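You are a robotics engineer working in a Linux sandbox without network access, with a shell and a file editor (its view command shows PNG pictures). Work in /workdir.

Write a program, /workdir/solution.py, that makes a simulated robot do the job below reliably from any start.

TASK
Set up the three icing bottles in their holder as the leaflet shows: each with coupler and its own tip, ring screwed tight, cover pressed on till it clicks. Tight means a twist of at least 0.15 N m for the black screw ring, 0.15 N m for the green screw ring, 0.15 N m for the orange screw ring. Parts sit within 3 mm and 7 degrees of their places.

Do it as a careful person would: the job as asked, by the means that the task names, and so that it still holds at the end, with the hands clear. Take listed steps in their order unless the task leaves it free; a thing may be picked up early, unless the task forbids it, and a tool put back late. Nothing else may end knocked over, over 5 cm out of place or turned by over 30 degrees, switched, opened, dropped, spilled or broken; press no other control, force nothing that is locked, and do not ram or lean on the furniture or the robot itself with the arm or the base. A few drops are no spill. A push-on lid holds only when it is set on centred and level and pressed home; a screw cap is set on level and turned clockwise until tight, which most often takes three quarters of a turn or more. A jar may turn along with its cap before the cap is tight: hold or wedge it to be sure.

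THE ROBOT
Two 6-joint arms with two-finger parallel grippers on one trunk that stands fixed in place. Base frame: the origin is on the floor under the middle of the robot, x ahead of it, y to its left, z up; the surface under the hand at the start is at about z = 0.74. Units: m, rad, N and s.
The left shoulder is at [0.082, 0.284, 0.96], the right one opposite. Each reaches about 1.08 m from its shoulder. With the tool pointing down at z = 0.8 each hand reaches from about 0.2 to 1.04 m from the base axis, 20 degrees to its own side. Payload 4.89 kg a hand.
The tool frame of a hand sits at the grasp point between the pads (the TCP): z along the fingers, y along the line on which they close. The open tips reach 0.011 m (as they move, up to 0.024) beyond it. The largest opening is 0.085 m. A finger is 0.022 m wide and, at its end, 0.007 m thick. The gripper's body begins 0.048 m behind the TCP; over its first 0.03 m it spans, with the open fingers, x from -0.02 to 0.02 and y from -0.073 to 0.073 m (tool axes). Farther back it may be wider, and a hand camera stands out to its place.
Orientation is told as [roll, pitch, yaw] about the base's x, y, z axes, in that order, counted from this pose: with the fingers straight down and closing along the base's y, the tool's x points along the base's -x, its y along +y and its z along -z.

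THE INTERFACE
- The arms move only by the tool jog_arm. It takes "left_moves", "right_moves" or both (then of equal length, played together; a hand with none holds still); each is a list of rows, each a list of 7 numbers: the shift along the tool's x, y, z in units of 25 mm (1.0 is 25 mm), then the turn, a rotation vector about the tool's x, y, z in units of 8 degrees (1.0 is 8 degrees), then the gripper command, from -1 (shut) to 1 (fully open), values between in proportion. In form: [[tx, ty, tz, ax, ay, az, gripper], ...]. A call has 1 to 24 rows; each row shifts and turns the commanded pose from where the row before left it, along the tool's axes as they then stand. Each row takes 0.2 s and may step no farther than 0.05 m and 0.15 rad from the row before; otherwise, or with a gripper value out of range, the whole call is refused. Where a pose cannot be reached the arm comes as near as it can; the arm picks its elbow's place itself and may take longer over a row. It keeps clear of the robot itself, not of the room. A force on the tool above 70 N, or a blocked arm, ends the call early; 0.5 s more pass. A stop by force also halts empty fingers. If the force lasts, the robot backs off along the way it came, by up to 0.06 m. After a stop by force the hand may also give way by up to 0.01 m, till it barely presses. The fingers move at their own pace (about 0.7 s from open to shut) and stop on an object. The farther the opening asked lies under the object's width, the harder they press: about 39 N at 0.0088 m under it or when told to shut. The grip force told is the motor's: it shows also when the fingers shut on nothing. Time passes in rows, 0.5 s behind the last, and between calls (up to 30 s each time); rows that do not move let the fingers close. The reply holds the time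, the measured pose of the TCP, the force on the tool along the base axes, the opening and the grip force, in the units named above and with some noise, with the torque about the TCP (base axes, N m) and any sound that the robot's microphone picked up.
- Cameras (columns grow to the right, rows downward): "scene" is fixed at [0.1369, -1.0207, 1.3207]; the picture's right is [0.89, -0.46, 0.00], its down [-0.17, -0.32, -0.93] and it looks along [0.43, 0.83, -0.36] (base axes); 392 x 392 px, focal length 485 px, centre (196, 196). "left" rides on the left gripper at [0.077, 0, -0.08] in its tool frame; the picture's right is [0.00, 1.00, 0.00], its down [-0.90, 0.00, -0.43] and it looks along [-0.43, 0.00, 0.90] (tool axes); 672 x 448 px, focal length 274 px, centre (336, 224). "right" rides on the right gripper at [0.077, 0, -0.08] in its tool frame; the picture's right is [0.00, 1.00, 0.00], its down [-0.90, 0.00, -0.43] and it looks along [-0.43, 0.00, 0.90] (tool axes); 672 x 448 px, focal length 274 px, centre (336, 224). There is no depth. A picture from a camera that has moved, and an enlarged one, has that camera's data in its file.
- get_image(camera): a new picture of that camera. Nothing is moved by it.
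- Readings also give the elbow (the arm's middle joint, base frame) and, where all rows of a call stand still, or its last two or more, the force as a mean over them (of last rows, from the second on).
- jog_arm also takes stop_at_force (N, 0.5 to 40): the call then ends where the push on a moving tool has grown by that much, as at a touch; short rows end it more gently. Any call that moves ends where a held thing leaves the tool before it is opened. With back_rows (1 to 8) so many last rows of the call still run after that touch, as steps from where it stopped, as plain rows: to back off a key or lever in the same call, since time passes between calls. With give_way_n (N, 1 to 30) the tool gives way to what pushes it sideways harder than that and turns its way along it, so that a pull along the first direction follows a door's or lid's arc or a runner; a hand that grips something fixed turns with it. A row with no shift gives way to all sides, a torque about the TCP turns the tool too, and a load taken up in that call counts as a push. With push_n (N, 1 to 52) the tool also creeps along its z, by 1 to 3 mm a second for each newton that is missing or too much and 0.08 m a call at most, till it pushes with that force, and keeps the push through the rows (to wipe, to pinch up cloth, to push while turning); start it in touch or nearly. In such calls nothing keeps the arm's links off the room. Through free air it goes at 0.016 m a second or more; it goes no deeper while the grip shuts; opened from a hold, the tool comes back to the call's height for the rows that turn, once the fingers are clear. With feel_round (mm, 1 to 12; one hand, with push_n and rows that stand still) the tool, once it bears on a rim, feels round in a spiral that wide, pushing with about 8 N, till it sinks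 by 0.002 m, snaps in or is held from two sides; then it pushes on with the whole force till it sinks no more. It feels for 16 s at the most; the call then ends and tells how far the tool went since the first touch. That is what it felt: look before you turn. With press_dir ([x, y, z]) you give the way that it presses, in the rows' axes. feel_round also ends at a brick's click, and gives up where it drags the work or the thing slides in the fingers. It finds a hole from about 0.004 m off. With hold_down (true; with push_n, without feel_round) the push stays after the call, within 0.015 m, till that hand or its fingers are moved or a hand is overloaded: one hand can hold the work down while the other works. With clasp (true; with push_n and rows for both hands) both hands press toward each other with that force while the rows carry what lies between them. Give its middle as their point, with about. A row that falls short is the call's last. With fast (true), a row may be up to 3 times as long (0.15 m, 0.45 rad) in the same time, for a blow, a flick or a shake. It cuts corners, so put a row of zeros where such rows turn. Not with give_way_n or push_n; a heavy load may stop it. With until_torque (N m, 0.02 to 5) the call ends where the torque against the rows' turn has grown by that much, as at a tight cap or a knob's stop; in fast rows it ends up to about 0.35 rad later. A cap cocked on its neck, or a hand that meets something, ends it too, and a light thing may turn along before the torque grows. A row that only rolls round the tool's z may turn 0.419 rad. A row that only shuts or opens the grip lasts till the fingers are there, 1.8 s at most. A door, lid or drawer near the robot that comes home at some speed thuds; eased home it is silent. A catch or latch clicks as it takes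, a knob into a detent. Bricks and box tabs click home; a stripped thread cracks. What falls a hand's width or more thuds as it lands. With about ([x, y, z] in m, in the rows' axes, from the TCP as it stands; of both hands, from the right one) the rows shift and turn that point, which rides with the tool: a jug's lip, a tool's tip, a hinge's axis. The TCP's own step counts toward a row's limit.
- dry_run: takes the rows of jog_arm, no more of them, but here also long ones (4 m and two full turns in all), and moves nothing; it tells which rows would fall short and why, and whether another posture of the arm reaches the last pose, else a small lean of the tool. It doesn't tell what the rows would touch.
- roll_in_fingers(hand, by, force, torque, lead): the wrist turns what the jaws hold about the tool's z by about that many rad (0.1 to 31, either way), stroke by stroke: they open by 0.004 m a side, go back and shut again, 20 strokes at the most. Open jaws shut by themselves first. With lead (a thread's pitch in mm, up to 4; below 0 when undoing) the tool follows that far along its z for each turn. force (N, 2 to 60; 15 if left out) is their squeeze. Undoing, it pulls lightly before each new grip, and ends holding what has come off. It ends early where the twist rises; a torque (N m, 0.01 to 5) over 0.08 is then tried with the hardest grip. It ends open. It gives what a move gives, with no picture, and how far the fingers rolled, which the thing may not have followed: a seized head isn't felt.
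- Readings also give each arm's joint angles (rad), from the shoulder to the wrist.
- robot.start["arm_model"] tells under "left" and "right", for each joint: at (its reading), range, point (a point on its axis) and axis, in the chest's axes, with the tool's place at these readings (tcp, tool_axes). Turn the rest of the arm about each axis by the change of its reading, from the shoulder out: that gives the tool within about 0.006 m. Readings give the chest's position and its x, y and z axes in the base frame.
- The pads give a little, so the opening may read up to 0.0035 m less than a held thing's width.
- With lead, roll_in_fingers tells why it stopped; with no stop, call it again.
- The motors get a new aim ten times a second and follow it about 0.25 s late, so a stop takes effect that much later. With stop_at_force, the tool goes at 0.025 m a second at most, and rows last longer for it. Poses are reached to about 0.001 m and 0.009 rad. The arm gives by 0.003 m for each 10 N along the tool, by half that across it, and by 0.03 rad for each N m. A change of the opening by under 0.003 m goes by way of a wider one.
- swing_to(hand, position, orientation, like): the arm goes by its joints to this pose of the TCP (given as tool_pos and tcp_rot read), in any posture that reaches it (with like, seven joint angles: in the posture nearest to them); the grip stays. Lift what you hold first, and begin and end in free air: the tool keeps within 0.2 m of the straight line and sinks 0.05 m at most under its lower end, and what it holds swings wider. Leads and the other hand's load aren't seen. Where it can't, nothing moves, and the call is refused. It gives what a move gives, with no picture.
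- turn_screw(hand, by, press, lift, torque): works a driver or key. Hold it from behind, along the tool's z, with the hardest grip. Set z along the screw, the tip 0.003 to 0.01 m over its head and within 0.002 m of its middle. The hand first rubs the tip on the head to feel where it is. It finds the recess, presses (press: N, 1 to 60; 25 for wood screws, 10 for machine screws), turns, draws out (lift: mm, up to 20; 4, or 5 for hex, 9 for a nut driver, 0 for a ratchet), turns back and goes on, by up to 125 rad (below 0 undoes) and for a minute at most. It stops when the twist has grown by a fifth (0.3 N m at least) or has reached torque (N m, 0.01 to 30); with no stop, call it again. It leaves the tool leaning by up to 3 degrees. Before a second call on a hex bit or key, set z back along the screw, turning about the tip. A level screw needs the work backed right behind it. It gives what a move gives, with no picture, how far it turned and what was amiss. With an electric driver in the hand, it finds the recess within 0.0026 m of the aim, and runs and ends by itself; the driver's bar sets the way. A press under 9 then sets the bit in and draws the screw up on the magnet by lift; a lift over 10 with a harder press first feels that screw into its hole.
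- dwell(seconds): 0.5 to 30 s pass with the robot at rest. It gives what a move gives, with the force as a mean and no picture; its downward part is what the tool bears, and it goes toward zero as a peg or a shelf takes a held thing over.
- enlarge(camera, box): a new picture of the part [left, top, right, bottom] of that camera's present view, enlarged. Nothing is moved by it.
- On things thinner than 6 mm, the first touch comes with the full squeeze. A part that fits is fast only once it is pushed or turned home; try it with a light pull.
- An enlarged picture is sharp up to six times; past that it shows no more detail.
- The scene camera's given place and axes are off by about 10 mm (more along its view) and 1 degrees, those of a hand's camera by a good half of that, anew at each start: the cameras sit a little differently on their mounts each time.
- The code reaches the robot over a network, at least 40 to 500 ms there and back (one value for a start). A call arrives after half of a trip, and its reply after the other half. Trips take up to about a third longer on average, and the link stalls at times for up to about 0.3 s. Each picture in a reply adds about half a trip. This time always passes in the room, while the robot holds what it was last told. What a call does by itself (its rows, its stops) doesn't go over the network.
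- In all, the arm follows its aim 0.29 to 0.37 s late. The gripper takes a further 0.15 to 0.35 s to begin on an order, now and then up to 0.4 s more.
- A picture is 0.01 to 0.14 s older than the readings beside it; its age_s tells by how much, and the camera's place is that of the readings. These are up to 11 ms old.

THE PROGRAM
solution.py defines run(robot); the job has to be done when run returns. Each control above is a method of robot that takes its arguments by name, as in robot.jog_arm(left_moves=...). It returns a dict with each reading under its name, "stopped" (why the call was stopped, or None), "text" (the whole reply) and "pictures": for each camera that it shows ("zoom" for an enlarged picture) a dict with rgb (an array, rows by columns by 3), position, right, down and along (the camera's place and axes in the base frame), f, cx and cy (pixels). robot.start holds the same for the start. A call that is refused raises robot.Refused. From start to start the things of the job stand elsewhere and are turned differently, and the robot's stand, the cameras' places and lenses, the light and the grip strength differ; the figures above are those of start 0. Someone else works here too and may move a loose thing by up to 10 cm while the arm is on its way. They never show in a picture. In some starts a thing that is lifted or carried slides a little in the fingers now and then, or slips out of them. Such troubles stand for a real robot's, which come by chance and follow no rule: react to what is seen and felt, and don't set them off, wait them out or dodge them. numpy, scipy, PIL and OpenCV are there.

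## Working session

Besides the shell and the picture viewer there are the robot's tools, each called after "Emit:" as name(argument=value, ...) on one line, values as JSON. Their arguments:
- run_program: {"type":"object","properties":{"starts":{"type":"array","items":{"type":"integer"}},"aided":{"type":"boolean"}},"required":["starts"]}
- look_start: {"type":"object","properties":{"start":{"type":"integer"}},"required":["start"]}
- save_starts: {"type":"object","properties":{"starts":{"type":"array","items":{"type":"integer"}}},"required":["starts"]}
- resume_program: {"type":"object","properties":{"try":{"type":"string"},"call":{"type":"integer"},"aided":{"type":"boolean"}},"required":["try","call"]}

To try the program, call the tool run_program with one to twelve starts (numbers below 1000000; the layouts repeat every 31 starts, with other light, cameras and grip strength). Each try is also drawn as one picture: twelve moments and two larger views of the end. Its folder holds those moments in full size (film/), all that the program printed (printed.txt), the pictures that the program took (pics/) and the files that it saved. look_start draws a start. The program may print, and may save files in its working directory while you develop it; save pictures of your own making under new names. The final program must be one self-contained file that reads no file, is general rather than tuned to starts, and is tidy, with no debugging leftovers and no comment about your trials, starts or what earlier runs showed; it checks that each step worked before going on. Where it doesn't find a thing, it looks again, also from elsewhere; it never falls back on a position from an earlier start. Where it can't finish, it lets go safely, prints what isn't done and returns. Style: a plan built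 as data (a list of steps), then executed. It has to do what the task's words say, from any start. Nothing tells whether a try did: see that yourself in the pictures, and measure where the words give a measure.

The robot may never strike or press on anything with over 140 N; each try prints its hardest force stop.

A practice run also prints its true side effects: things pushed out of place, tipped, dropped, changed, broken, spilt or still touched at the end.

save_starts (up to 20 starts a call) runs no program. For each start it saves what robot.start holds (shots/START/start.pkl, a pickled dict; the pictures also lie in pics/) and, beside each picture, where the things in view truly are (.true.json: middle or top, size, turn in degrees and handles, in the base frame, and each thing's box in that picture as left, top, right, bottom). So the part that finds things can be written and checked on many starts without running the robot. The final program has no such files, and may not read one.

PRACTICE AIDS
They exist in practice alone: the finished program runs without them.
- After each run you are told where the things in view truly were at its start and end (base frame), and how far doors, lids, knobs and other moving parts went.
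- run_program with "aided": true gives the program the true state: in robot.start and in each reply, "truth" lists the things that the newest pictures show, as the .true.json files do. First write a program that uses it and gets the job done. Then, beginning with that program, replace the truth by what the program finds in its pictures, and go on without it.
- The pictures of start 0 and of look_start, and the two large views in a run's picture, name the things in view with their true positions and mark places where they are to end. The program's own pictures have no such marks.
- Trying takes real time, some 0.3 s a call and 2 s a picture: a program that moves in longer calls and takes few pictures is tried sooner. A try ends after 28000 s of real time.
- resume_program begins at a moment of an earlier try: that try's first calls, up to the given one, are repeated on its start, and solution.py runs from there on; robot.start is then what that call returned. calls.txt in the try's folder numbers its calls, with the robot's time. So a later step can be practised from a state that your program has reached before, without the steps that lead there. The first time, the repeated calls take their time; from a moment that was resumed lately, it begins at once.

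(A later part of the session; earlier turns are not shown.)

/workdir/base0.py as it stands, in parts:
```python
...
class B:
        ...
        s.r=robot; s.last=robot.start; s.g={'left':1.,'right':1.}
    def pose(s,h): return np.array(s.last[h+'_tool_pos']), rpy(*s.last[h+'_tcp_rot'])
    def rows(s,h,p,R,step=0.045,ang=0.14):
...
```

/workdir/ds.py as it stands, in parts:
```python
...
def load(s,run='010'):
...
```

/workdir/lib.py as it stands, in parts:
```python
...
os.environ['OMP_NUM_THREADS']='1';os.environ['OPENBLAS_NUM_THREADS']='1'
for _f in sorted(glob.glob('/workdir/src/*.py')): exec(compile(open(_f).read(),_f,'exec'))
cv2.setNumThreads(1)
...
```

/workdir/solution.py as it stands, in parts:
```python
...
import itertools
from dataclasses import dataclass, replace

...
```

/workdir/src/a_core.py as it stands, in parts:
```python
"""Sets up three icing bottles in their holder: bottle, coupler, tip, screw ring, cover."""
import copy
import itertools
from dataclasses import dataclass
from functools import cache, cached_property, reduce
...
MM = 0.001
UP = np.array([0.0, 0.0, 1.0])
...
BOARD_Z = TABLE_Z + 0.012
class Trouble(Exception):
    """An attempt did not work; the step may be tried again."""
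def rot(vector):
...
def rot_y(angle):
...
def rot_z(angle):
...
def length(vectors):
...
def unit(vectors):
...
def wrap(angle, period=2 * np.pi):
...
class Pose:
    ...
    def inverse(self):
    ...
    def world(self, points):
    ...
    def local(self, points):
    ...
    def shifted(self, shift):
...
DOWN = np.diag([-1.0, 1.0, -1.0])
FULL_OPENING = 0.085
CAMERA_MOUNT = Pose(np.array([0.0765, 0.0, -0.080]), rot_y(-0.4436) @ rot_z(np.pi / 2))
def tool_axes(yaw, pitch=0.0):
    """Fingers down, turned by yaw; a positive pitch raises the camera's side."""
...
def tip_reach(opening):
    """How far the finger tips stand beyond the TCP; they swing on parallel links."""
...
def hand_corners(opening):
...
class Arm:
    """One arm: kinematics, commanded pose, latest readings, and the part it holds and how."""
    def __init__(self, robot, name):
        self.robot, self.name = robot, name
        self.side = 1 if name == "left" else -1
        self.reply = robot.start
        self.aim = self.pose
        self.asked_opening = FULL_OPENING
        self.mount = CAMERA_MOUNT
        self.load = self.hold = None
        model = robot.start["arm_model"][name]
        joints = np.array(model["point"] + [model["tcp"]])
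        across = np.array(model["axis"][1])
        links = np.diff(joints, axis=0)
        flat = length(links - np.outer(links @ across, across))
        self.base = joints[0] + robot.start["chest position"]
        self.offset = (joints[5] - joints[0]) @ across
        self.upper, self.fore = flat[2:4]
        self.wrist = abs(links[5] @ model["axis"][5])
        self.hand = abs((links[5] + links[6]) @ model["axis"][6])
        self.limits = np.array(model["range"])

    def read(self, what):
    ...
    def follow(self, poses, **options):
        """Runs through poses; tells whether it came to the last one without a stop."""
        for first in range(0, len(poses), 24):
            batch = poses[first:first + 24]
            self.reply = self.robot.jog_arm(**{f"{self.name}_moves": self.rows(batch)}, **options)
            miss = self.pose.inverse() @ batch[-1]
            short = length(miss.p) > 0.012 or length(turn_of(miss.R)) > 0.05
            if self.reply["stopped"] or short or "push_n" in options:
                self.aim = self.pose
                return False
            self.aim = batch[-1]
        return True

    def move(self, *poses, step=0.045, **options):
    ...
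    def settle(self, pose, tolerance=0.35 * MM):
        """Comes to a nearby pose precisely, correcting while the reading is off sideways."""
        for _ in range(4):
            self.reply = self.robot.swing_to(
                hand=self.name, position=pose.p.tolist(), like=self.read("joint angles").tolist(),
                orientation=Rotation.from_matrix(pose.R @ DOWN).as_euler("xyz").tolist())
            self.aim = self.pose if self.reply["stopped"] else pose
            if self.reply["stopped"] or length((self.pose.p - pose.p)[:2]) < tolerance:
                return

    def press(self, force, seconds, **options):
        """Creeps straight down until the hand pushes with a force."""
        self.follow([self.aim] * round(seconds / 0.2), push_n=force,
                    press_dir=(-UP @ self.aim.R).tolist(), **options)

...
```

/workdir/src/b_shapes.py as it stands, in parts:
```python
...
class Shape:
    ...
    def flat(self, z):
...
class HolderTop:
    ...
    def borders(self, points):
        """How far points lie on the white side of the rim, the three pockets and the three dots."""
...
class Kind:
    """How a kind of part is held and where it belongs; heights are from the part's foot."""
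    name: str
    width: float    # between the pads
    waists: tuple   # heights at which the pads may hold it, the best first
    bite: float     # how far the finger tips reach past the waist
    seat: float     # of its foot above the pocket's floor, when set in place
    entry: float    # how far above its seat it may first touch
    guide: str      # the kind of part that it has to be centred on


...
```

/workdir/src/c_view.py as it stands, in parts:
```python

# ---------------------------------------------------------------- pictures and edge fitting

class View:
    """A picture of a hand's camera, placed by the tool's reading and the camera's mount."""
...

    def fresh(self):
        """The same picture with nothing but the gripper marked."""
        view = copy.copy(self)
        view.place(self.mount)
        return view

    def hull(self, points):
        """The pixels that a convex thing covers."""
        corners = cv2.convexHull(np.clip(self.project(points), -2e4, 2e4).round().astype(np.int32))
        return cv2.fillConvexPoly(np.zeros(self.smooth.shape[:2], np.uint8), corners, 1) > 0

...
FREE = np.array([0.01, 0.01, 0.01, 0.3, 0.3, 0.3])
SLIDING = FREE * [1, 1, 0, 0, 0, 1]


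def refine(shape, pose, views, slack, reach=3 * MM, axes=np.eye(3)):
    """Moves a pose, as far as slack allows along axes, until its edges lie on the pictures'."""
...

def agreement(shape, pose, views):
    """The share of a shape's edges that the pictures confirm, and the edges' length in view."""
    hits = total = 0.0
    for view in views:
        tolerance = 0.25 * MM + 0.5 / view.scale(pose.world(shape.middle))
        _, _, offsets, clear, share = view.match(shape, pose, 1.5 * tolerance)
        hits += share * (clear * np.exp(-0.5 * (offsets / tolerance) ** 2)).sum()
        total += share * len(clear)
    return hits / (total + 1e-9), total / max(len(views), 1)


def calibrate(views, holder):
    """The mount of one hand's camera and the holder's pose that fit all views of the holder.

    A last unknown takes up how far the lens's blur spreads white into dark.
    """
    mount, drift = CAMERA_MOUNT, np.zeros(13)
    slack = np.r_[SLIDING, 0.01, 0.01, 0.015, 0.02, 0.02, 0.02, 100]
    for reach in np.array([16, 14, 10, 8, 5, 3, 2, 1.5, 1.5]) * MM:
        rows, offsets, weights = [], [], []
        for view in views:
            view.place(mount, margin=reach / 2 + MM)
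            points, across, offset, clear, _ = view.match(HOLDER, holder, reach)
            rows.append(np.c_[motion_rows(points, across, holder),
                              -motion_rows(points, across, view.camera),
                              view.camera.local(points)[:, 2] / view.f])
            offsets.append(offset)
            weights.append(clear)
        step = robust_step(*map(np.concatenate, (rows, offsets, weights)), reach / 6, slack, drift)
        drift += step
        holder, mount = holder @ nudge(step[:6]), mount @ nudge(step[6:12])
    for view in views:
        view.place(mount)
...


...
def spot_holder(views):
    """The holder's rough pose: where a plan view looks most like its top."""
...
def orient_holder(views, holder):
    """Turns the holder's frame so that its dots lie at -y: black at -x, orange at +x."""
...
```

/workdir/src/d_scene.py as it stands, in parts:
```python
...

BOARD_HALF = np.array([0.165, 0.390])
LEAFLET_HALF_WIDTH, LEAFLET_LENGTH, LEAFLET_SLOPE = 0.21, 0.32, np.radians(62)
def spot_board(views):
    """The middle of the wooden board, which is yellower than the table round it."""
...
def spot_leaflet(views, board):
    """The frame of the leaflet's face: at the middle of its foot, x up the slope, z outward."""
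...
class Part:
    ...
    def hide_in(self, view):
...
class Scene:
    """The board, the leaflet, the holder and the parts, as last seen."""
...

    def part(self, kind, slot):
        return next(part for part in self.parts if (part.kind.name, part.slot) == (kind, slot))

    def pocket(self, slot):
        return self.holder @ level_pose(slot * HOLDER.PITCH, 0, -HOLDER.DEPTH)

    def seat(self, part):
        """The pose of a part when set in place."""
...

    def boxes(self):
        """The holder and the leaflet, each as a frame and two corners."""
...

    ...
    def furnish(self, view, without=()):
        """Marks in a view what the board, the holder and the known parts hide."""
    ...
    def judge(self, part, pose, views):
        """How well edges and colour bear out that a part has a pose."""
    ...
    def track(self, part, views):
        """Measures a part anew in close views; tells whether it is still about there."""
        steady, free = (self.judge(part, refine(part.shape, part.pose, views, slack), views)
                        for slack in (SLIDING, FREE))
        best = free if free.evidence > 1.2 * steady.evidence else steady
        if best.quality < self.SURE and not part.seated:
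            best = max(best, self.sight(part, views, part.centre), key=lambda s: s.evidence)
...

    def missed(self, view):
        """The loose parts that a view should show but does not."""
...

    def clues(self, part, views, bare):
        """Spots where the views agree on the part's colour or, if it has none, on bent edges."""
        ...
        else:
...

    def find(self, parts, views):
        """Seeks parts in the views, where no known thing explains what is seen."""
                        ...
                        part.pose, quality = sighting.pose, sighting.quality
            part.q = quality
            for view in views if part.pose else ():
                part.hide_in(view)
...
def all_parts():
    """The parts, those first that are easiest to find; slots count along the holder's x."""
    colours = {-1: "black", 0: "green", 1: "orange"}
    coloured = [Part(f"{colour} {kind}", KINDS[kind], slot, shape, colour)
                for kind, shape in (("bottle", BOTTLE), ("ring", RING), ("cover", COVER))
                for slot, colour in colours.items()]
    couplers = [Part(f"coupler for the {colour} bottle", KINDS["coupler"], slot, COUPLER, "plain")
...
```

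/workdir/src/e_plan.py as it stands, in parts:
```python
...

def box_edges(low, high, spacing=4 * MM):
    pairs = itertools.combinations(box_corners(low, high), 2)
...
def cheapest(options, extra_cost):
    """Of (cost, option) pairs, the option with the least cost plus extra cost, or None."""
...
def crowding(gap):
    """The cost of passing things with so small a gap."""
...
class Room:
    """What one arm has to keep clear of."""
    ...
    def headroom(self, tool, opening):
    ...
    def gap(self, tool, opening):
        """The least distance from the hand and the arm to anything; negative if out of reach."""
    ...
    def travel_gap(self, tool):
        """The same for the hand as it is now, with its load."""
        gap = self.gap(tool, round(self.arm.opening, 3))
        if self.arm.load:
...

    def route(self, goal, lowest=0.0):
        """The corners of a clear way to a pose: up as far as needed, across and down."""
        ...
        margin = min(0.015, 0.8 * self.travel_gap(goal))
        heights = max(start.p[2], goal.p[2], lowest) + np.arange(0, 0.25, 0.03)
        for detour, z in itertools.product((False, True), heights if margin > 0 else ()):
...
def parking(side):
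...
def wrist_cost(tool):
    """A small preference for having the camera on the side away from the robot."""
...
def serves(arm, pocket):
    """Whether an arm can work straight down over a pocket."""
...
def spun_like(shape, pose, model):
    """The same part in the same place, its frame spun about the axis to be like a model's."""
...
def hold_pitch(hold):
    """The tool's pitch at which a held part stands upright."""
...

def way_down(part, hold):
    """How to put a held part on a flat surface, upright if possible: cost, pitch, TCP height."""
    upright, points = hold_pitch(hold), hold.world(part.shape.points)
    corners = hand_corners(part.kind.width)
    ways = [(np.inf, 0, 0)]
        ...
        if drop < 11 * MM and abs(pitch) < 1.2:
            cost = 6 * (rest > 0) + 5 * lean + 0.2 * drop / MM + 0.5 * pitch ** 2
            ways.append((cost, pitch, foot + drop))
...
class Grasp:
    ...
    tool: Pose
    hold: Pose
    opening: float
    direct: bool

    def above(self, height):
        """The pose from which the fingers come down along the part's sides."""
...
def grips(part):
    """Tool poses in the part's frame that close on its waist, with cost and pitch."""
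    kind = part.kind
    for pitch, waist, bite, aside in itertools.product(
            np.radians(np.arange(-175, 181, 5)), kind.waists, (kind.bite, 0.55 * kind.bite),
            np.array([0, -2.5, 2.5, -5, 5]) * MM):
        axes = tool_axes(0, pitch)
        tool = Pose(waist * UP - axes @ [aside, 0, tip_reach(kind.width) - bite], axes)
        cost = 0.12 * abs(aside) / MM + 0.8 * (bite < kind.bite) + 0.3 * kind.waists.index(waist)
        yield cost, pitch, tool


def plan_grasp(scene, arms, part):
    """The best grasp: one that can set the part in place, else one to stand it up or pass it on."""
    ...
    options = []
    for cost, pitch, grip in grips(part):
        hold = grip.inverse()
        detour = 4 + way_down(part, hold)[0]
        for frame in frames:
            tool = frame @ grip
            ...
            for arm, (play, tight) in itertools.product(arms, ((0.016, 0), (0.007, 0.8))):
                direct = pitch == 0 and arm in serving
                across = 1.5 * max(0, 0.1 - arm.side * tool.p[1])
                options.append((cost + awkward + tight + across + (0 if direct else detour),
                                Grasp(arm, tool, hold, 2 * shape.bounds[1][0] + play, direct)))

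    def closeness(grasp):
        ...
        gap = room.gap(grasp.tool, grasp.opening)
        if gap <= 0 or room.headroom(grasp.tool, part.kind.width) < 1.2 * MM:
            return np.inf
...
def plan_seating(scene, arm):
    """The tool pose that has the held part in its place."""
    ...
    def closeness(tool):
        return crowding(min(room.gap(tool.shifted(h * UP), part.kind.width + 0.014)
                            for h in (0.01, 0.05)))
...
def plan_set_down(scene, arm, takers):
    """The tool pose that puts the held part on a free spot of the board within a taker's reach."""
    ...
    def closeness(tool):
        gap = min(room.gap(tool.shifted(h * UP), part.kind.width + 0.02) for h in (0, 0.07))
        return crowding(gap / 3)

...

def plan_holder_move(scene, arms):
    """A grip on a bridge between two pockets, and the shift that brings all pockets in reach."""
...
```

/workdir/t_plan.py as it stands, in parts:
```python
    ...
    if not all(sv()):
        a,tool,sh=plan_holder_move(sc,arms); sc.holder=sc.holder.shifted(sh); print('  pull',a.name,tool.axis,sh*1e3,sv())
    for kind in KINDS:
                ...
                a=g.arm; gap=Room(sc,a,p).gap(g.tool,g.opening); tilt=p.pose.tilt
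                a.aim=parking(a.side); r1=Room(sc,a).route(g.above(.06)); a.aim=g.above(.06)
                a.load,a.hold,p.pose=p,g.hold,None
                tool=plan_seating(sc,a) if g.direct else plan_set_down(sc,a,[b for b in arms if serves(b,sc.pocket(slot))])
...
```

```bash
cd /workdir && cp solution.py collect.py && python - <<'E'
import re
def sub(f,a,b,n=1):
    s=open(f).read(); assert s.count(a)>=1,(f,a); open(f,'w').write(s.replace(a,b) if n==0 else s.replace(a,b,n))
f='src/e_plan.py'
sub(f,'''def way_down(part, hold):''','''def held_width(part, hold):
    """The gap between the pads; a square part is wider across its corners."""
    extra = 2 * part.shape.flat(0) * (abs(unit(hold.R[1, :2])).sum() - 1)
    return round(part.kind.width + extra, 4)


def way_down(part, hold):''')
sub(f,"corners = hand_corners(part.kind.width)","corners = hand_corners(held_width(part, hold))")
sub(f,"cost = 6 * (rest > 0) + 5 * lean","cost = 3 * (rest > 0) + 3 * rest + 5 * lean")
sub(f,'''    hold: Pose
    opening: float
    direct: bool
''','''    width: float
    opening: float
    direct: bool = False
''')
sub(f,'''    for pitch, waist, bite, aside in itertools.product(
            np.radians(np.arange(-175, 181, 5)), kind.waists, (kind.bite, 0.55 * kind.bite),
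            np.array([0, -2.5, 2.5, -5, 5]) * MM):
        axes = tool_axes(0, pitch)
        tool = Pose(waist * UP - axes @ [aside, 0, tip_reach(kind.width) - bite], axes)
        cost = 0.12 * abs(aside) / MM + 0.8 * (bite < kind.bite) + 0.3 * kind.waists.index(waist)
        yield cost, pitch, tool
''','''    for spin, pitch, waist, bite, aside in itertools.product(
            (0, np.pi / 4) if part.shape.square else (0,), np.radians(np.arange(-175, 181, 5)),
            kind.waists, (kind.bite, 0.55 * kind.bite), np.array([0, -2.5, 2.5, -5, 5]) * MM):
        axes = tool_axes(spin, pitch)
        tool = Pose(waist * UP - axes @ [aside, 0, tip_reach(kind.width) - bite], axes)
        cost = 0.12 * abs(aside) / MM + 0.8 * (bite < kind.bite) + 0.3 * kind.waists.index(waist)
        yield cost + 3 * spin, spin == pitch == 0, tool
''')
sub(f,'''close on its waist, with cost and pitch."""''','''close on its waist: cost, whether straight, pose."""''')
sub(f,'''    for cost, pitch, grip in grips(part):
        hold = grip.inverse()
        detour = 4 + way_down(part, hold)[0]
''','''    for cost, straight, grip in grips(part):
        width = held_width(part, grip.inverse())
        widest = max(width, 2 * shape.bounds[1][0])
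        detour = 4 + way_down(part, grip.inverse())[0]
''')
sub(f,"direct = pitch == 0 and arm","direct = straight and arm")
sub(f,"Grasp(arm, tool, hold, 2 * shape.bounds[1][0] + play, direct)","Grasp(arm, tool, width, widest + play, direct)")
sub(f,"room.headroom(grasp.tool, part.kind.width)","room.headroom(grasp.tool, grasp.width)")
sub(f,'''        gap = min(room.gap(tool.shifted(h * UP), part.kind.width + 0.02) for h in (0, 0.07))
        return crowding(gap / 3)''','''        opening = held_width(part, arm.hold) + RELEASE_PLAY
        return crowding(min(room.gap(tool.shifted(h * UP), opening) for h in (0, 0.07)) / 3)''')
sub(f,"part.kind.width + 0.014","part.kind.width + RELEASE_PLAY")
sub(f,'''def box_edges(''','''RELEASE_PLAY = 0.016


def box_edges(''')
sub(f,"self.gap(tool, round(self.arm.opening, 3))","self.gap(tool, self.arm.asked_opening)")
s=open(f).read(); i=s.index('def plan_holder_move'); s=s[:i]+'''def plan_holder_shift(scene, arms):
    """The shortest clear shift of the holder that brings all its pockets within reach."""
    loose = np.vstack([part.pose.world(part.shape.skin) for part in scene.loose_parts()])

    def blocked(shift):
        served = all(any(serves(arm, scene.pocket(slot).shifted(0.75 * shift)) for arm in arms)
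                     for slot in SLOTS)
        clear = all(HOLDER.borders(scene.holder.shifted(t * shift).local(loose))[0].max() < -3 * MM
                    for t in (0.3, 0.6, 1))
        return 0 if served and clear else np.inf

    return cheapest([(far, far * rot_z(way)[:, 0]) for far in np.arange(0.02, 0.15, 0.005)
                     for way in np.radians(np.arange(120, 241, 10))], blocked)


def plan_holder_grasp(scene, arms):
    """A grasp of a bridge between two pockets."""
    rooms = {arm: Room(scene, arm) for arm in arms}
    options = []
    for arm, side, yaw, pitch in itertools.product(arms, (-0.5, 0.5), (0, np.pi),
                                                   np.linspace(-0.5, 0.5, 11)):
        axes = tool_axes(yaw, pitch)
        tips = np.array([side * HOLDER.PITCH, 0, -0.012])
        tool = scene.holder @ Pose(tips - tip_reach(HOLDER.BRIDGE) * axes[:, 2], axes)
        options.append((abs(pitch) + wrist_cost(tool), Grasp(arm, tool, HOLDER.BRIDGE, 0.05)))

    def closeness(grasp):
        room = rooms[grasp.arm]
        return crowding(min(room.gap(grasp.above(h), grasp.opening) for h in (0.03, 0.07)))

    return cheapest(options, closeness)
'''
open(f,'w').write(s)
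sub(f,'''    def route(self''','''    def viewpoint(self, target, distance, yaw, pitch):
        """A free pose in which the camera faces a target, leaning back if it is far; or None."""
        for lean in np.arange(0, 0.9, 0.08):
            axes = rot_y(-lean) @ tool_axes(yaw, pitch)
            place = target - axes @ CAMERA_MOUNT.world(distance * UP)
            tool = Pose(np.r_[place[:2], max(place[2], CRUISING_Z)], axes)
            if self.travel_gap(tool) > 0.015:
                return tool
        return None

    def route(self''')
sub(f,"RELEASE_PLAY = 0.016\n","CRUISING_Z = 0.885\nRELEASE_PLAY = 0.016\n")
sub(f,"def route(self, goal, lowest=0.0):","def route(self, goal):")
sub(f,"        heights = max(start","        lowest = CRUISING_Z + (self.arm.load.shape.radius if self.arm.load else 0)\n        heights = max(start")
f='src/d_scene.py'
s=open(f).read(); s=re.sub(r'\n *log\(.*','',s).replace("            part.q = quality\n","")
i=s.index('    def missed'); j=s.index('    def clues'); s=s[:i]+s[j:]
open(f,'w').write(s)
sub(f,'''    colours = {-1: "black", 0: "green", 1: "orange"}\n''','')
sub(f,'colours.items()','SLOTS.items()',0)
sub(f,'''easiest to find; slots count along the holder's x."""''','''easiest to find."""''')
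sub(f,'BOARD_HALF = np','SLOTS = {-1: "black", 0: "green", 1: "orange"}    # counted along the holder\'s x\nBOARD_HALF = np')
sub(f,'''    def pocket(self''','''    def loose_parts(self):
        return [part for part in self.parts if part.pose and not part.seated]

    def move_holder(self, pose):
        """Takes a new pose of the holder; what is seated goes with it."""
        change = pose @ self.holder.inverse()
        self.holder = pose
        for part in self.parts:
            if part.seated:
                part.pose = change @ part.pose

    def pocket(self''')
sub(f,'''        """Measures a part anew in close views; tells whether it is still about there."""
''','''        """Measures a part anew in close views; tells whether it is still about there."""
        beneath = [other for other in self.parts if other.seated and other.top < part.top + 5 * MM
                   and length((other.centre - part.centre)[:2]) < 0.015]
        views = [self.furnish(view, without=[part, *beneath]) for view in views]
''')
f='src/c_view.py'
s=open(f).read(); i=s.index('    def fresh'); j=s.index('    def hull'); open(f,'w').write(s[:i]+s[j:])
sub('src/a_core.py','import copy\n','')
sub('src/a_core.py','import dataclass','import dataclass, replace')
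E
cat > src/f_job.py <<'E'


# ---------------------------------------------------------------- looking

def need(result, complaint):
    """Passes a result on, unless it tells of a failure."""
    if result is None or isinstance(result, (bool, np.bool_)) and not result:
        raise Trouble(complaint)
    return result


class Looker:
    """Moves the arms through free air, one at a time, and keeps the scene up to date."""
    GLANCES = ((0.52, 0.35, 0.15), (0.52, 0.05, 0.15), (0.68, 0.10, 0.10))    # x, y, pitch
    ROUND = ((0.30, 1.5, 0.1), (0.22, 1.3, 0.6), (0.22, 0, 0), (0.30, 0, 0.65),
             (0.22, -1.3, 0.6), (0.30, -1.5, 0.1))                            # distance, yaw, pitch
    OVERVIEW, CLOSE_UP = (0.29, 0, 0.28), (0.20, 0, 0.05)

    def __init__(self, robot, scene):
        self.robot, self.scene = robot, scene
        self.arms = [Arm(robot, name) for name in ("left", "right")]

    def arm_near(self, point):
        return self.arms[int(point[1] < 0)]

    def travel(self, arm, goal):
        corners = need(Room(self.scene, arm).route(goal), "the arm has no clear way")
        need(arm.move(*(pose for corner in corners for pose in (corner, corner))),
             "the arm was stopped on its way")

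    def park(self, arm):
        if length(arm.pose.p - parking(arm.side).p) > 0.02:
            self.travel(arm, parking(arm.side))

    def go(self, arm, goal):
        self.park(next(other for other in self.arms if other is not arm))
        self.travel(arm, goal)

    def picture(self, arm, part=None):
        """A view from where the hand is, enlarged round a part if one is given."""
        if part:
            lens = self.robot.start["pictures"][arm.name]
            x, y, z = (arm.pose @ arm.mount).local(part.centre)
            half = (part.shape.radius + 0.022) * np.array([1.5, 1])
            box = np.array([[x, y] - half, [x, y] + half]) * lens["f"] / z + [lens["cx"], lens["cy"]]
            box = np.clip(box, 0, lens["rgb"].shape[1::-1]).astype(int).ravel().tolist()
            picture = self.robot.enlarge(camera=arm.name, box=box)["pictures"]["zoom"]
        else:
            picture = self.robot.get_image(camera=arm.name)["pictures"][arm.name]
        view = View(picture, arm.pose, arm.mount, arm.opening)
        if arm.load and not (part and part.name == arm.load.name):
            arm.carried().hide_in(view)
        return view

    def visit(self, arm, stops, part=None):
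        """Views from those stops (target, distance, yaw, pitch) that the empty hand can reach."""
        arm.asked_opening = FULL_OPENING
        room, views = Room(self.scene, arm), []
        for tool in filter(None, (room.viewpoint(*stop) for stop in stops)):
            self.go(arm, tool)
            views.append(self.picture(arm, part))
        return views

    def glance(self, arm):
        """Views from high above everything, taken before anything is known."""
        views = []
        for x, y, pitch in self.GLANCES:
            tool = Pose(np.array([x, arm.side * y, 1.12]), tool_axes(0, pitch))
            need(arm.move(tool, tool), "the arm was stopped on its way")
            views.append(self.picture(arm))
            views[-1].place(arm.mount, margin=0.008)
        need(arm.move(parking(arm.side)), "the arm was stopped on its way")
        return views

    def sweep(self, arm):
        """Views of the arm's half of the table."""
        rows = ((0.08, (-0.13, 0.02, 0.17)), (0.25, (0.17, 0.02, -0.13)), (0.42, (-0.13, 0.02, 0.17)))
        return self.visit(arm, [(self.scene.board + [x, arm.side * y, 0], *self.OVERVIEW)
                                for y, row in rows for x in row])

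    def survey(self):
        """Finds the board, the leaflet, the holder and the parts, and calibrates the cameras."""
        scene = self.scene
        for arm in self.arms:
            high = Pose(np.r_[arm.aim.p[:2], max(arm.aim.p[2], 1.0)], arm.aim.R)
            need(arm.move(high, parking(arm.side)), "the arm was stopped on its way")
        glances = [self.glance(arm) for arm in self.arms]
        views = sum(glances, [])
        scene.spot_fixtures(views, spot_holder(views))
        views = []
        for arm, own in zip(self.arms, glances):
            middle = scene.holder.p - HOLDER.HEIGHT / 2 * UP
            own += self.visit(arm, [(middle, distance, arm.side * yaw, pitch)
                                    for distance, yaw, pitch in self.ROUND]) + self.sweep(arm)
            arm.mount, scene.holder = calibrate(own, scene.holder)
            need(agreement(HOLDER, scene.holder, own)[0] > scene.SURE, "the holder is not clear")
            views += own
        scene.spot_fixtures(views, scene.holder)
        scene.find(scene.parts, views)

    def look_around(self, spot):
        """Views of the surroundings of a spot."""
        shifts = 0.07 * np.array([[-1, 1, 0], [1, 1, 0], [0, 0, 0], [1, -1, 0], [-1, -1, 0]])
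        return self.visit(self.arm_near(spot), [(np.r_[spot[:2], BOARD_Z] + shift, *self.OVERVIEW)
                                                for shift in shifts])

    def inspect(self, arm, part):
        """Measures a part from two sides; tells whether it is about where it was thought to be."""
        views = self.visit(arm, [(part.centre + [0, side * arm.side * 0.055, 0], *self.CLOSE_UP)
                                 for side in (1, -1)], part)
        return len(views) > 0 and self.scene.track(part, views)

    def search_near(self, spot):
        """Seeks the loose parts anew that were last seen near a spot."""
        near = [part for part in self.scene.loose_parts() if length((part.centre - spot)[:2]) < 0.11]
        self.scene.find(near, self.look_around(spot))

    def locate(self, part):
        """Measures a part closely; if it is gone, seeks it nearby and then everywhere."""
        def confirmed():
            return part.pose is not None and self.inspect(self.arm_near(part.centre), part)

        if confirmed():
            return
        if part.pose:
            self.search_near(part.centre)
            if confirmed():
                return
        views = [view for arm in self.arms for view in self.sweep(arm)]
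        self.scene.find([other for other in self.scene.parts if not other.seated], views)
        need(confirmed(), f"the {part.name} is not to be seen")

    def check_holder(self, arm):
        """Measures the holder from where the hand is; if it is gone, seeks it."""
        scene = self.scene
        if scene.track_holder([self.picture(arm)], scene.holder):
            return
        room, views = Room(scene, arm), []
        for x, y in ((0.06, 0.1), (0.06, -0.1), (-0.06, -0.1), (-0.06, 0.1), (0, 0)):
            tool = room.viewpoint(scene.holder.p + [x, y, 0], 0.38, 0, 0.28)
            self.go(arm, need(tool, "there is no view of the holder"))
            views.append(self.picture(arm))
        need(scene.track_holder(views, orient_holder(views, spot_holder(views))),
             "the holder is not to be seen")


# ---------------------------------------------------------------- handling

class Worker(Looker):
    """The steps of the job; each checks its result and raises Trouble if it did not work."""
    HOVER, SQUEEZE = 0.05, 0.006
    TOUCH_FORCE, SEATING_FORCE, SNAP_FORCES = 8, 4, (12, 20, 30)
    TORQUE, LEAD = 0.23, 2.5

    def lower(self, arm, tool):
        """Comes to a pose gently and precisely; tells whether nothing was in the way."""
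        if not arm.move(tool, stop_at_force=self.TOUCH_FORCE):
            return False
        arm.settle(tool)
        return True

    def take_hold(self, grasp):
        """Comes down from above a grasp and closes; backs off if the thing is not felt there."""
        arm = grasp.arm
        if self.lower(arm, grasp.tool):
            arm.grip(grasp.width - self.SQUEEZE)
            if arm.holds(grasp.width):
                return True
            arm.grip(grasp.opening)
        arm.move(grasp.above(self.HOVER))
        return False

    def release(self, arm):
        """Opens the fingers and rises clear of what they held."""
        if arm.load:
            arm.load.pose, arm.load = arm.carried().pose, None
        arm.grip(arm.opening + RELEASE_PLAY)
        arm.move(arm.aim.shifted(self.HOVER * UP), step=0.02)

    def check_hold(self, arm):
        """Measures how the load sits in the fingers."""
        part, tool = arm.carried(), arm.pose
        need(arm.holds(held_width(part, arm.hold)), f"the {part.name} has slipped")
        pose = self.scene.track_held(part, self.picture(arm, part), tool)
        arm.hold = tool.inverse() @ need(pose, f"the {part.name} has slipped")

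    def pick(self, part):
        """Takes a part up; gives the grasp, or None if the fingers have no room."""
        scene = self.scene
        self.locate(part)
        grasp = plan_grasp(scene, self.arms, part)
        if not grasp:
            return None
        arm = grasp.arm
        arm.asked_opening = grasp.opening
        self.go(arm, grasp.above(self.HOVER))
        need(scene.still_there(part, self.picture(arm, part)), f"the {part.name} has moved")
        if not self.take_hold(grasp):
            self.search_near(part.centre)
            raise Trouble(f"the fingers missed the {part.name}")
        arm.load, arm.hold, part.pose = part, centred(part, arm.pose.inverse() @ part.pose), None
        need(arm.move(grasp.above(self.HOVER), step=0.02), f"the {part.name} did not come up")
        return grasp

    def put_down(self, arm):
        """Puts the load on a free spot, upright if it can be, within reach of its pocket's arm."""
        scene, part = self.scene, arm.load
        takers = [taker for taker in self.arms if serves(taker, scene.pocket(part.slot))]
        tool = need(plan_set_down(scene, arm, takers or self.arms), "there is no free spot")
        self.go(arm, tool.shifted(self.HOVER * UP))
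        arm.move(tool, stop_at_force=self.SEATING_FORCE)
        self.release(arm)

    def insert(self, arm):
        """Lowers the load into its place; tells whether it went down all the way."""
        scene, part, kind = self.scene, arm.load, arm.load.kind
        tool = need(plan_seating(scene, arm), "the hand has no room at the holder")
        self.go(arm, tool.shifted((kind.entry + self.HOVER) * UP))
        self.check_holder(arm)
        if length((scene.seat(part).p - arm.carried().pose.p)[:2]) > 0.008:
            return False
        if guide := scene.guide(part):
            need(scene.track(guide, [self.picture(arm, guide)]), f"the {guide.name} is not clear")
        self.check_hold(arm)
        tool = spun_like(part.shape, scene.seat(part), arm.carried().pose) @ arm.hold.inverse()
        if not self.lower(arm, tool.shifted((kind.entry + 3 * MM) * UP)):
            return False
        for options in ({}, {"feel_round": 3}):
            arm.press(self.SEATING_FORCE, **options)
            if arm.pose.p[2] - tool.p[2] < kind.short:
                return True
        return False

    def snap(self, arm):
        """Presses ever harder until a click is heard."""
        for force in self.SNAP_FORCES:
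            if "snap" not in arm.heard:
                arm.press(force)
        return "snap" in arm.heard

    def fit(self, part):
        """Sets a part in its place, after standing it up or passing it on if need be."""
        self.fetch_holder()
        for _ in range(4):
            grasp = self.pick(part)
            if grasp and grasp.direct:
                break
            grasp = grasp or self.pick(self.scene.neighbour(part))
            self.put_down(need(grasp, f"the fingers have no room at the {part.name}").arm)
        else:
            raise Trouble(f"the {part.name} does not stand up")
        arm = grasp.arm
        arm.heard = ""
        need(any(self.insert(arm) for _ in range(3)), f"the {part.name} does not go in place")
        fast = part.kind.name != "cover" or self.snap(arm)
        self.release(arm)
        part.seated = True
        part.seated = fast and self.inspect(arm, part) and self.scene.in_place(part)
        need(part.seated, f"the {part.name} does not sit right")

    def fetch_holder(self):
        """Draws the holder nearer if a pocket is beyond the arms' reach."""
        scene = self.scene
        if all(any(serves(arm, scene.pocket(slot)) for arm in self.arms) for slot in SLOTS):
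            return
        shift = need(plan_holder_shift(scene, self.arms), "the holder has no room to come nearer")
        grasp = need(plan_holder_grasp(scene, self.arms), "the holder is out of reach")
        arm, before = grasp.arm, scene.holder
        arm.asked_opening = grasp.opening
        self.go(arm, grasp.above(0.1))
        self.check_holder(arm)
        need(length(scene.holder.p - before.p) < 2 * MM, "the holder has moved")
        need(self.take_hold(grasp), "the fingers missed the holder")
        arm.move(grasp.tool.shifted(shift), stop_at_force=20)
        scene.move_holder(scene.holder.shifted((arm.pose.p - grasp.tool.p) * [1, 1, 0]))
        self.release(arm)
        self.go(arm, grasp.above(0.1).shifted(shift))
        self.check_holder(arm)

    def tighten(self, ring):
        """Screws a ring down until the wrist feels the torque; the pocket holds the bottle."""
        scene, kind = self.scene, ring.kind
        arms = [arm for arm in self.arms if serves(arm, scene.pocket(ring.slot))]
        arm = need(min(arms, key=lambda arm: length(arm.pose.p - ring.centre), default=None),
                   "the holder is out of reach")
        tool = Pose(scene.seat(ring).p + tip_reach(kind.width) * UP, DOWN)
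        arm.asked_opening = kind.width + RELEASE_PLAY
        self.go(arm, tool.shifted(0.07 * UP))
        self.check_holder(arm)
        need(length((scene.seat(ring).p - tool.p)[:2]) < MM, "the holder has moved")
        tight = any(self.lower(arm, tool) and arm.roll(8, self.TORQUE, self.LEAD) for _ in range(5))
        arm.grip(kind.width + RELEASE_PLAY)
        arm.move(tool.shifted(self.HOVER * UP))
        need(tight, f"the {ring.name} does not get tight")
        ring.pose = scene.seat(ring).shifted(-THREAD_TRAVEL * UP)
        need(self.inspect(arm, ring) and scene.in_place(ring, THREAD_TRAVEL),
             f"the {ring.name} has not gone down its thread")

    def let_go(self):
        """Leaves no load in a hand: puts it down, or notes that it is lost."""
        for arm in self.arms:
            if arm.load and arm.opening > arm.asked_opening + 2 * MM:
                self.put_down(arm)
            elif arm.load:
                self.release(arm)

    def clear_hands(self):
        self.let_go()
        for arm in self.arms:
            self.park(arm)


# ---------------------------------------------------------------- the plan

@dataclass(frozen=True)
class Step:
    words: str
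    action: callable
    parts: tuple = ()
    attempts: int = 6


def make_plan(scene):
    """The leaflet's steps in their order."""
    plan = [Step("find the holder and the parts", Worker.survey, attempts=3)]
    for kind, slot in itertools.product(KINDS, SLOTS):
        part = scene.part(kind, slot)
        plan.append(Step(f"fit the {part.name}", Worker.fit, (part,)))
        if kind == "ring":
            plan.append(Step(f"screw the {part.name} tight", Worker.tighten, (part,)))
    return plan


LAST_STEP = Step("take the hands away", Worker.clear_hands, attempts=3)


def execute(worker, step):
    """Tries a step until it works; tells whether it did."""
    for _ in range(step.attempts):
        try:
            worker.let_go()
            step.action(worker, *step.parts)
            return True
        except (Trouble, worker.robot.Refused) as trouble:
            print(f"{step.words}: {trouble}")
    return False


def run(robot):
    worker = Worker(robot, Scene(all_parts()))
    undone = list(itertools.dropwhile(lambda step: execute(worker, step), make_plan(worker.scene)))
    if not execute(worker, LAST_STEP):
        undone.append(LAST_STEP)
    for step in undone:
        print(f"Not done: {step.words}")
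    if not undone:
        print("All three bottles are set up.")
E
python - <<'E'
def sub(f,a,b,n=1):
    s=open(f).read(); assert s.count(a)>=1,(f,a); open(f,'w').write(s.replace(a,b) if n==0 else s.replace(a,b,n))
open('/workdir/ed.py','w').write('''def sub(f,a,b,n=1):
    import glob
    f=glob.glob(f'/workdir/src/{f}_*')[0] if len(f)==1 else f
    s=open(f).read(); assert s.count(a)>=1,(f,a); open(f,'w').write(s.replace(a,b) if n==0 else s.replace(a,b,n))
def span(f,a,b,new):
    import glob
    f=glob.glob(f'/workdir/src/{f}_*')[0] if len(f)==1 else f
    s=open(f).read(); i=s.index(a); j=s.index(b,i+1) if b else len(s); open(f,'w').write(s[:i]+new+s[j:])
''')
import sys; sys.path.insert(0,'/workdir')
from ed import *
span('a','    def press(self',None,'''    def press(self, force, **options):
        """Creeps straight down until the hand pushes with a force."""
        for _ in range(4):
            self.follow([self.aim] * 12, push_n=force, press_dir=(-UP @ self.aim.R).tolist(),
                        **options)
            if self.reply["stopped"] or self.read("force")[2] > 0.6 * force:
                return

    def grip(self, opening):
        self.asked_opening = round(float(np.clip(opening, 0, FULL_OPENING)), 4)
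        self.follow([self.aim])

    def roll(self, angle, torque, lead):
        """Turns what is between the fingers clockwise; tells whether the torque was reached."""
        self.reply = self.robot.roll_in_fingers(hand=self.name, by=angle, force=20, torque=torque,
                                                lead=lead)
        self.aim = self.pose
        return "rose to the torque" in (self.reply["stopped"] or "")

    def holds(self, width):
        return abs(self.opening - width) < 2.5 * MM

    def carried(self):
        """The load with the pose that it has now."""
        return replace(self.load, pose=self.pose @ self.hold)
''')
sub('a','''            miss = self.pose.inverse()''','''            self.heard += str(self.reply.get("heard") or "")
            miss = self.pose.inverse()''')
sub('a','''        self.load = self.hold = None
''','''        self.load = self.hold = None
        self.heard = ""
''')
span('b','    guide: str',None,'''    short: float    # how far above its seat the hand may come to a stop with it
    guide: str      # the kind of part that it has to be centred on


KINDS = {kind.name: kind for kind in (
    Kind("bottle", 0.0440, (0.056, 0.042, 0.028), 0.012, 0.0, 0.024, 0.005, None),
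    Kind("coupler", 0.0265, (0.0093,), 0.0035, 0.084, 0.008, 0.004, "bottle"),
    Kind("tip", 0.0175, (0.0055,), 0.003, 0.0946, 0.0125, 0.003, "coupler"),
    Kind("ring", 0.0362, (0.008,), 0.005, 0.089, 0.015, 0.0015, "bottle"),
    Kind("cover", 0.0300, (0.008, 0.013), 0.005, 0.098, 0.007, 0.003, "ring"))}
THREAD_TRAVEL = 0.007
''')
span('d','    def seat(self','    def boxes','''    def guide(self, part):
        return part.kind.guide and self.part(part.kind.guide, part.slot)

    def seat(self, part):
        """The pose of a part when set in place."""
        pocket, guide = self.pocket(part.slot), self.guide(part)
        middle = guide.pose.world(guide.shape.height * UP) if guide else pocket.p
        return Pose(np.r_[middle[:2], pocket.p[2] + part.kind.seat], pocket.R)

    def in_place(self, part, sunk=0.0):
        off = part.pose.p - self.seat(part).p + sunk * UP
        return length(off) < 2.2 * MM and part.pose.tilt < np.radians(5)

    def neighbour(self, part):
        return min(self.loose_parts(),
                   key=lambda other: (other is part, length(other.centre - part.centre)))

''')
sub('d','''    def part(self''','''    def spot_fixtures(self, views, holder):
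        self.board = spot_board(views)
        self.leaflet = spot_leaflet(views, self.board)
        self.holder = orient_holder(views, holder)

    def part(self''')
sub('d','''    def clues''','''    def still_there(self, part, view):
        """Whether a view shows a part just where it was measured."""
        views = [self.furnish(view, without=[part])]
        pose = refine(part.shape, part.pose, views, SLIDING, reach=1.5 * MM)
        return (length(pose.p - part.pose.p) < 2.5 * MM
                and self.judge(part, pose, views).quality > self.LIKELY)

    def track_held(self, part, view, tool):
        """The pose of a part in the fingers, which may have slid between the pads; or None."""
        steady, slid = (
            self.judge(part, refine(part.shape, part.pose, [view], slack, reach, tool.R), [view])
            for slack, reach in ((GRIPPED, 1.5 * MM), (SLIPPING, 5 * MM)))
        best = slid if slid.evidence > 1.2 * steady.evidence else steady
        return best.pose if best.quality > self.LIKELY else None

    def track_holder(self, views, guess):
        """Measures the holder anew; tells whether it is about at a guessed pose."""
        before = self.holder
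        self.move_holder(guess)
        views = [self.furnish(view) for view in views]
        pose = refine(HOLDER, guess, views, SLIDING, reach=6 * MM)
        found = agreement(HOLDER, pose, views)[0] > self.SURE
        self.move_holder(pose if found else before)
        return found

    def clues''')
sub('c','''SLIDING = FREE * [1, 1, 0, 0, 0, 1]
''','''SLIDING = FREE * [1, 1, 0, 0, 0, 1]
GRIPPED = FREE * [0.02, 0.02, 0, 0, 0, 0]
SLIPPING = FREE * [1, 0.02, 1, 0.05, 1, 0.05]
''')
sub('e','''def held_width''','''def centred(part, hold):
    """A part's pose in the tool frame once the pads have closed on it and squared it up."""
    tilt = rot(np.cross(hold.axis, unit(hold.axis * [1, 0, 1])))
    waist = Pose(part.kind.waists[0] * UP, np.eye(3))
    return Pose((hold @ waist).p * [1, 0, 1], tilt @ hold.R) @ waist.inverse()


def held_width''')
E
cat > tail.py <<'E'


# ======== development tail
import sys, time, pickle, traceback
_run = run
def _f(a, k=1e3, n=1): return str(np.round(np.asarray(a, float) * k, n).tolist()).replace(', ', ' ')
def _P(p): return 'None' if p is None else f'{_f(p.p)} t{np.degrees(p.tilt):.1f}'
def _t(p): return p and (p.p, p.R)
class Spy:
    def __init__(s, r): s.r, s.start, s.Refused, s.n, s.pic, s.t, s.truth, s.t0 = r, r.start, r.Refused, 0, 0, 0, [], time.time()
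    def __getattr__(s, name):
        def call(**k):
            s.n += 1
            rep = getattr(s.r, name)(**k); s.t = rep.get('time_s', s.t)
            if rep.get('pictures'): s.pic += 1; s.truth = rep.get('truth', [])
            h = k.get('hand') or ('left' if 'left_moves' in k else 'right')
            opt = {a: b for a, b in k.items() if a in ('stop_at_force', 'push_n', 'feel_round', 'by')}
            if name in ('jog_arm', 'swing_to', 'roll_in_fingers'):
                line = f"{name} {h[0]} {opt} {_f(rep[h+'_tool_pos'])} F{_f(rep[h+'_force'],1)} M{_f(rep[h+'_moment'],1,2)} w{rep[h+'_opening']*1e3:.1f} {rep.get('fingers rolled','')} {rep.get('heard') or ''} {rep['stopped'] or ''}"
                if name == 'swing_to': line += ' err' + _f(np.array(rep[h+'_tool_pos']) - k['position'])
                L('!' if rep['stopped'] or rep.get('heard') else '-' if 'push_n' in k or 'by' in k else '.', line)
            return rep
        return call
def L(tag, *a): print(tag, f'c{SPY.n} p{SPY.pic} {SPY.t:.0f}s', *a)
def tru(c):
    T = sorted(SPY.truth, key=lambda t: length(t['centre'] - c))[:1]
    return ''.join(f" TRUE {t['name'][:12]} {_f(t['centre']-c)} t{t['tilt']}" for t in T)
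def wrapm(owner, name, after, before=None):
    g = globals(); f = getattr(owner, name) if owner else g[name]
    def w(*a, **k):
        b = before and before(*a, **k); r = f(*a, **k); after(r, b, *a, **k); return r
    setattr(owner, name, w) if owner else g.__setitem__(name, w)
Q = []; META = []
def _q():
    s = ' '.join(f'{q:.2f}' for q in Q[:2]) + (f' max{max(Q[2:]):.2f}' if Q[2:] else ''); Q.clear(); return s
def state(w):
    sc = w.scene
    return dict(board=sc.board, leaflet=_t(sc.leaflet), holder=_t(sc.holder), parts=[(_t(p.pose), p.seated) for p in sc.parts],
                arms=[(_t(a.mount), a.load and a.load.name, _t(a.hold), _t(a.aim), a.asked_opening) for a in w.arms])
def _pic(v, b, w, arm, part=None):
    with open('meta.pkl', 'ab') as f: pickle.dump(dict(pic=SPY.pic, call=SPY.n, hand=arm.name, tool=_t(v.tool), w=v.opening, f=v.f, c=v.centre + .5, part=part and part.name, state=state(w), truth=SPY.truth), f)
wrapm(Looker, 'picture', _pic)
wrapm(Scene, 'judge', lambda r, b, *a: Q.append(r.quality))
_pre = lambda s, p, *a: (Q.clear(), p.pose)[1]
wrapm(Scene, 'track', lambda r, b, s, p, v: L('t', 'track', p.name[:13], r, len(v), _q(), _P(p.pose), 'd' + _f(p.pose.p - b.p), ('seat' + _f(p.pose.p - s.seat(p).p)) if p.seated else '', tru(p.centre)), _pre)
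wrapm(Scene, 'still_there', lambda r, b, s, p, v: L('t', 'still', r, _q(), tru(p.centre)), _pre)
wrapm(Scene, 'track_held', lambda r, b, s, p, v, t: L('t', 'held', p.name[:13], _q(), r and f'd{_f((r.world(p.shape.middle) - p.centre) @ t.R, n=2)} ax{_f(r.axis @ t.R, 57.3)}', tru(r.world(p.shape.middle) if r else p.centre)), _pre)
AG = [0]
wrapm(None, 'agreement', lambda r, b, *a: AG.__setitem__(0, r))
wrapm(Scene, 'track_holder', lambda r, b, s, *a: L('t', 'holder', r, _f(AG[0], 1, 2), _f(s.holder.p - b.p, n=2), f'{np.degrees(wrap(s.holder.yaw - b.yaw)):.2f}'), lambda s, *a: s.holder)
wrapm(Scene, 'find', lambda r, b, s, ps, v: L('t', 'find', len(v), f'{time.process_time()-b:.0f}cpu', [(p.name[:13], _P(p.pose)) for p in ps if len(ps) < 6 or not p.pose or p.pose.tilt > .1]), lambda *a: time.process_time())
wrapm(None, 'calibrate', lambda r, b, v, h: L('t', 'cal', len(v), _f(r[0].p), _f(r[1].p), f'{np.degrees(r[1].yaw):.2f}', _f(agreement(HOLDER, r[1], v), 1, 2)))
wrapm(None, 'plan_grasp', lambda g, b, s, a, p: L('g', 'grasp', p.name[:13], g and f'{g.arm.name} direct={g.direct} lean{180-np.degrees(g.tool.tilt):.0f} hold{np.degrees(hold_pitch(g.tool.inverse() @ p.pose)):.0f} open{g.opening*1e3:.0f} {_f(g.tool.p)}'))
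def _step(w, st):
    L('#', st.words, f'real {time.time()-SPY.t0:.0f} cpu {time.process_time():.0f}')
    with open('steps.pkl', 'ab') as f: pickle.dump(dict(call=SPY.n, words=st.words, state=state(w)), f)
wrapm(None, 'execute', lambda *a: 0, _step)
def run(robot):
    global SPY
    out = sys.stdout; sys.stdout = open('o.txt', 'w', buffering=1); SPY = Spy(robot)
    try: _run(SPY)
    except Exception: traceback.print_exc(file=sys.stdout)
    L('#', 'end', f'real {time.time()-SPY.t0:.0f}'); sys.stdout = out
E
cat > build.sh <<'E'
#!/bin/sh
cd /workdir; cat src/*.py > solution.py; [ "$1" = final ] || cat tail.py $1 >> solution.py; python -c "import solution"
E
chmod +x build.sh; ./build.sh
sed -i 's/a,tool,sh=plan_holder_move(sc,arms);/g=plan_holder_grasp(sc,arms); a,tool,sh=g.arm,g.tool,plan_holder_shift(sc,arms);/; s/a.load,a.hold,p.pose=p,g.hold,None/hold=g.tool.inverse()@p.pose; a.load,a.hold,p.pose=p,hold,None/; s/g\.hold/hold/g' t_plan.py; sed -i 's/a.aim=parking(a.side);/a.aim=parking(a.side); a.asked_opening=g.opening;/' t_plan.py; python t_plan.py 24 2
```

```text
== 24 ['l', 'lr', 'lr']
  green bottle   l tilt 90 hold 40 lean 50 gap 30.0 open 72 [ 0.   -0.   10.14] -> tilt 0 drop 0.3 3 3 2s
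  silver round t r tilt 0 hold 0 lean 0 gap 11.0 open 37 [ 0.    0.   21.42] -> tilt 0 drop 0.3 3 3 4s
  green ring     l tilt 26 hold -0 lean 26 gap 5.8 open 53 [-0.    0.   18.15] direct 3 3 2s
  orange cover   r tilt 0 hold -10 lean 10 gap 11.6 open 46 [ 0.87  0.   23.67] -> tilt 0 drop 0.3 3 3 7s
== 2 ['', '', 'r']
  pull right [ 0.03  0.1  -1.  ] [-30.64  25.71   0.  ] ['l', 'l', 'r']
  orange bottle  l tilt 0 hold 0 lean 0 gap 30.0 open 60 [ 0.    0.   10.14] -> tilt 0 drop 0.3 3 3 6s
  coupler for th l tilt 125 hold 125 lean 12 gap 14.7 open 43 [ 0.   0.  20.5] -> tilt 62 drop 0.6 3 3 3s
  coupler for th l tilt 62 hold -25 lean 37 gap 12.9 open 43 [ 0.   0.  20.5] -> tilt 0 drop 0.3 3 3 1s
  green ring     l tilt 31 hold 0 lean 31 gap 5.3 open 53 [-0.   -0.   18.15] direct 3 3 1s
  black cover    r tilt 0 hold 0 lean 0 gap 30.0 open 46 [ 0.    0.   18.74] -> tilt 0 drop 0.3 3 3 2s
  green cover    r tilt 107 hold -55 lean 52 gap 8.8 open 46 [ 4.1   0.   21.61] -> tilt 7 drop 0.3 3 3 4s
```

```bash
cd /workdir && python - <<'E'
from ed import *
sub('f','''        part.seated = True
''','''        part.pose, part.seated = spun_like(part.shape, self.scene.seat(part), part.pose), True
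''')
E
./build.sh
```

```text
(no output)
```

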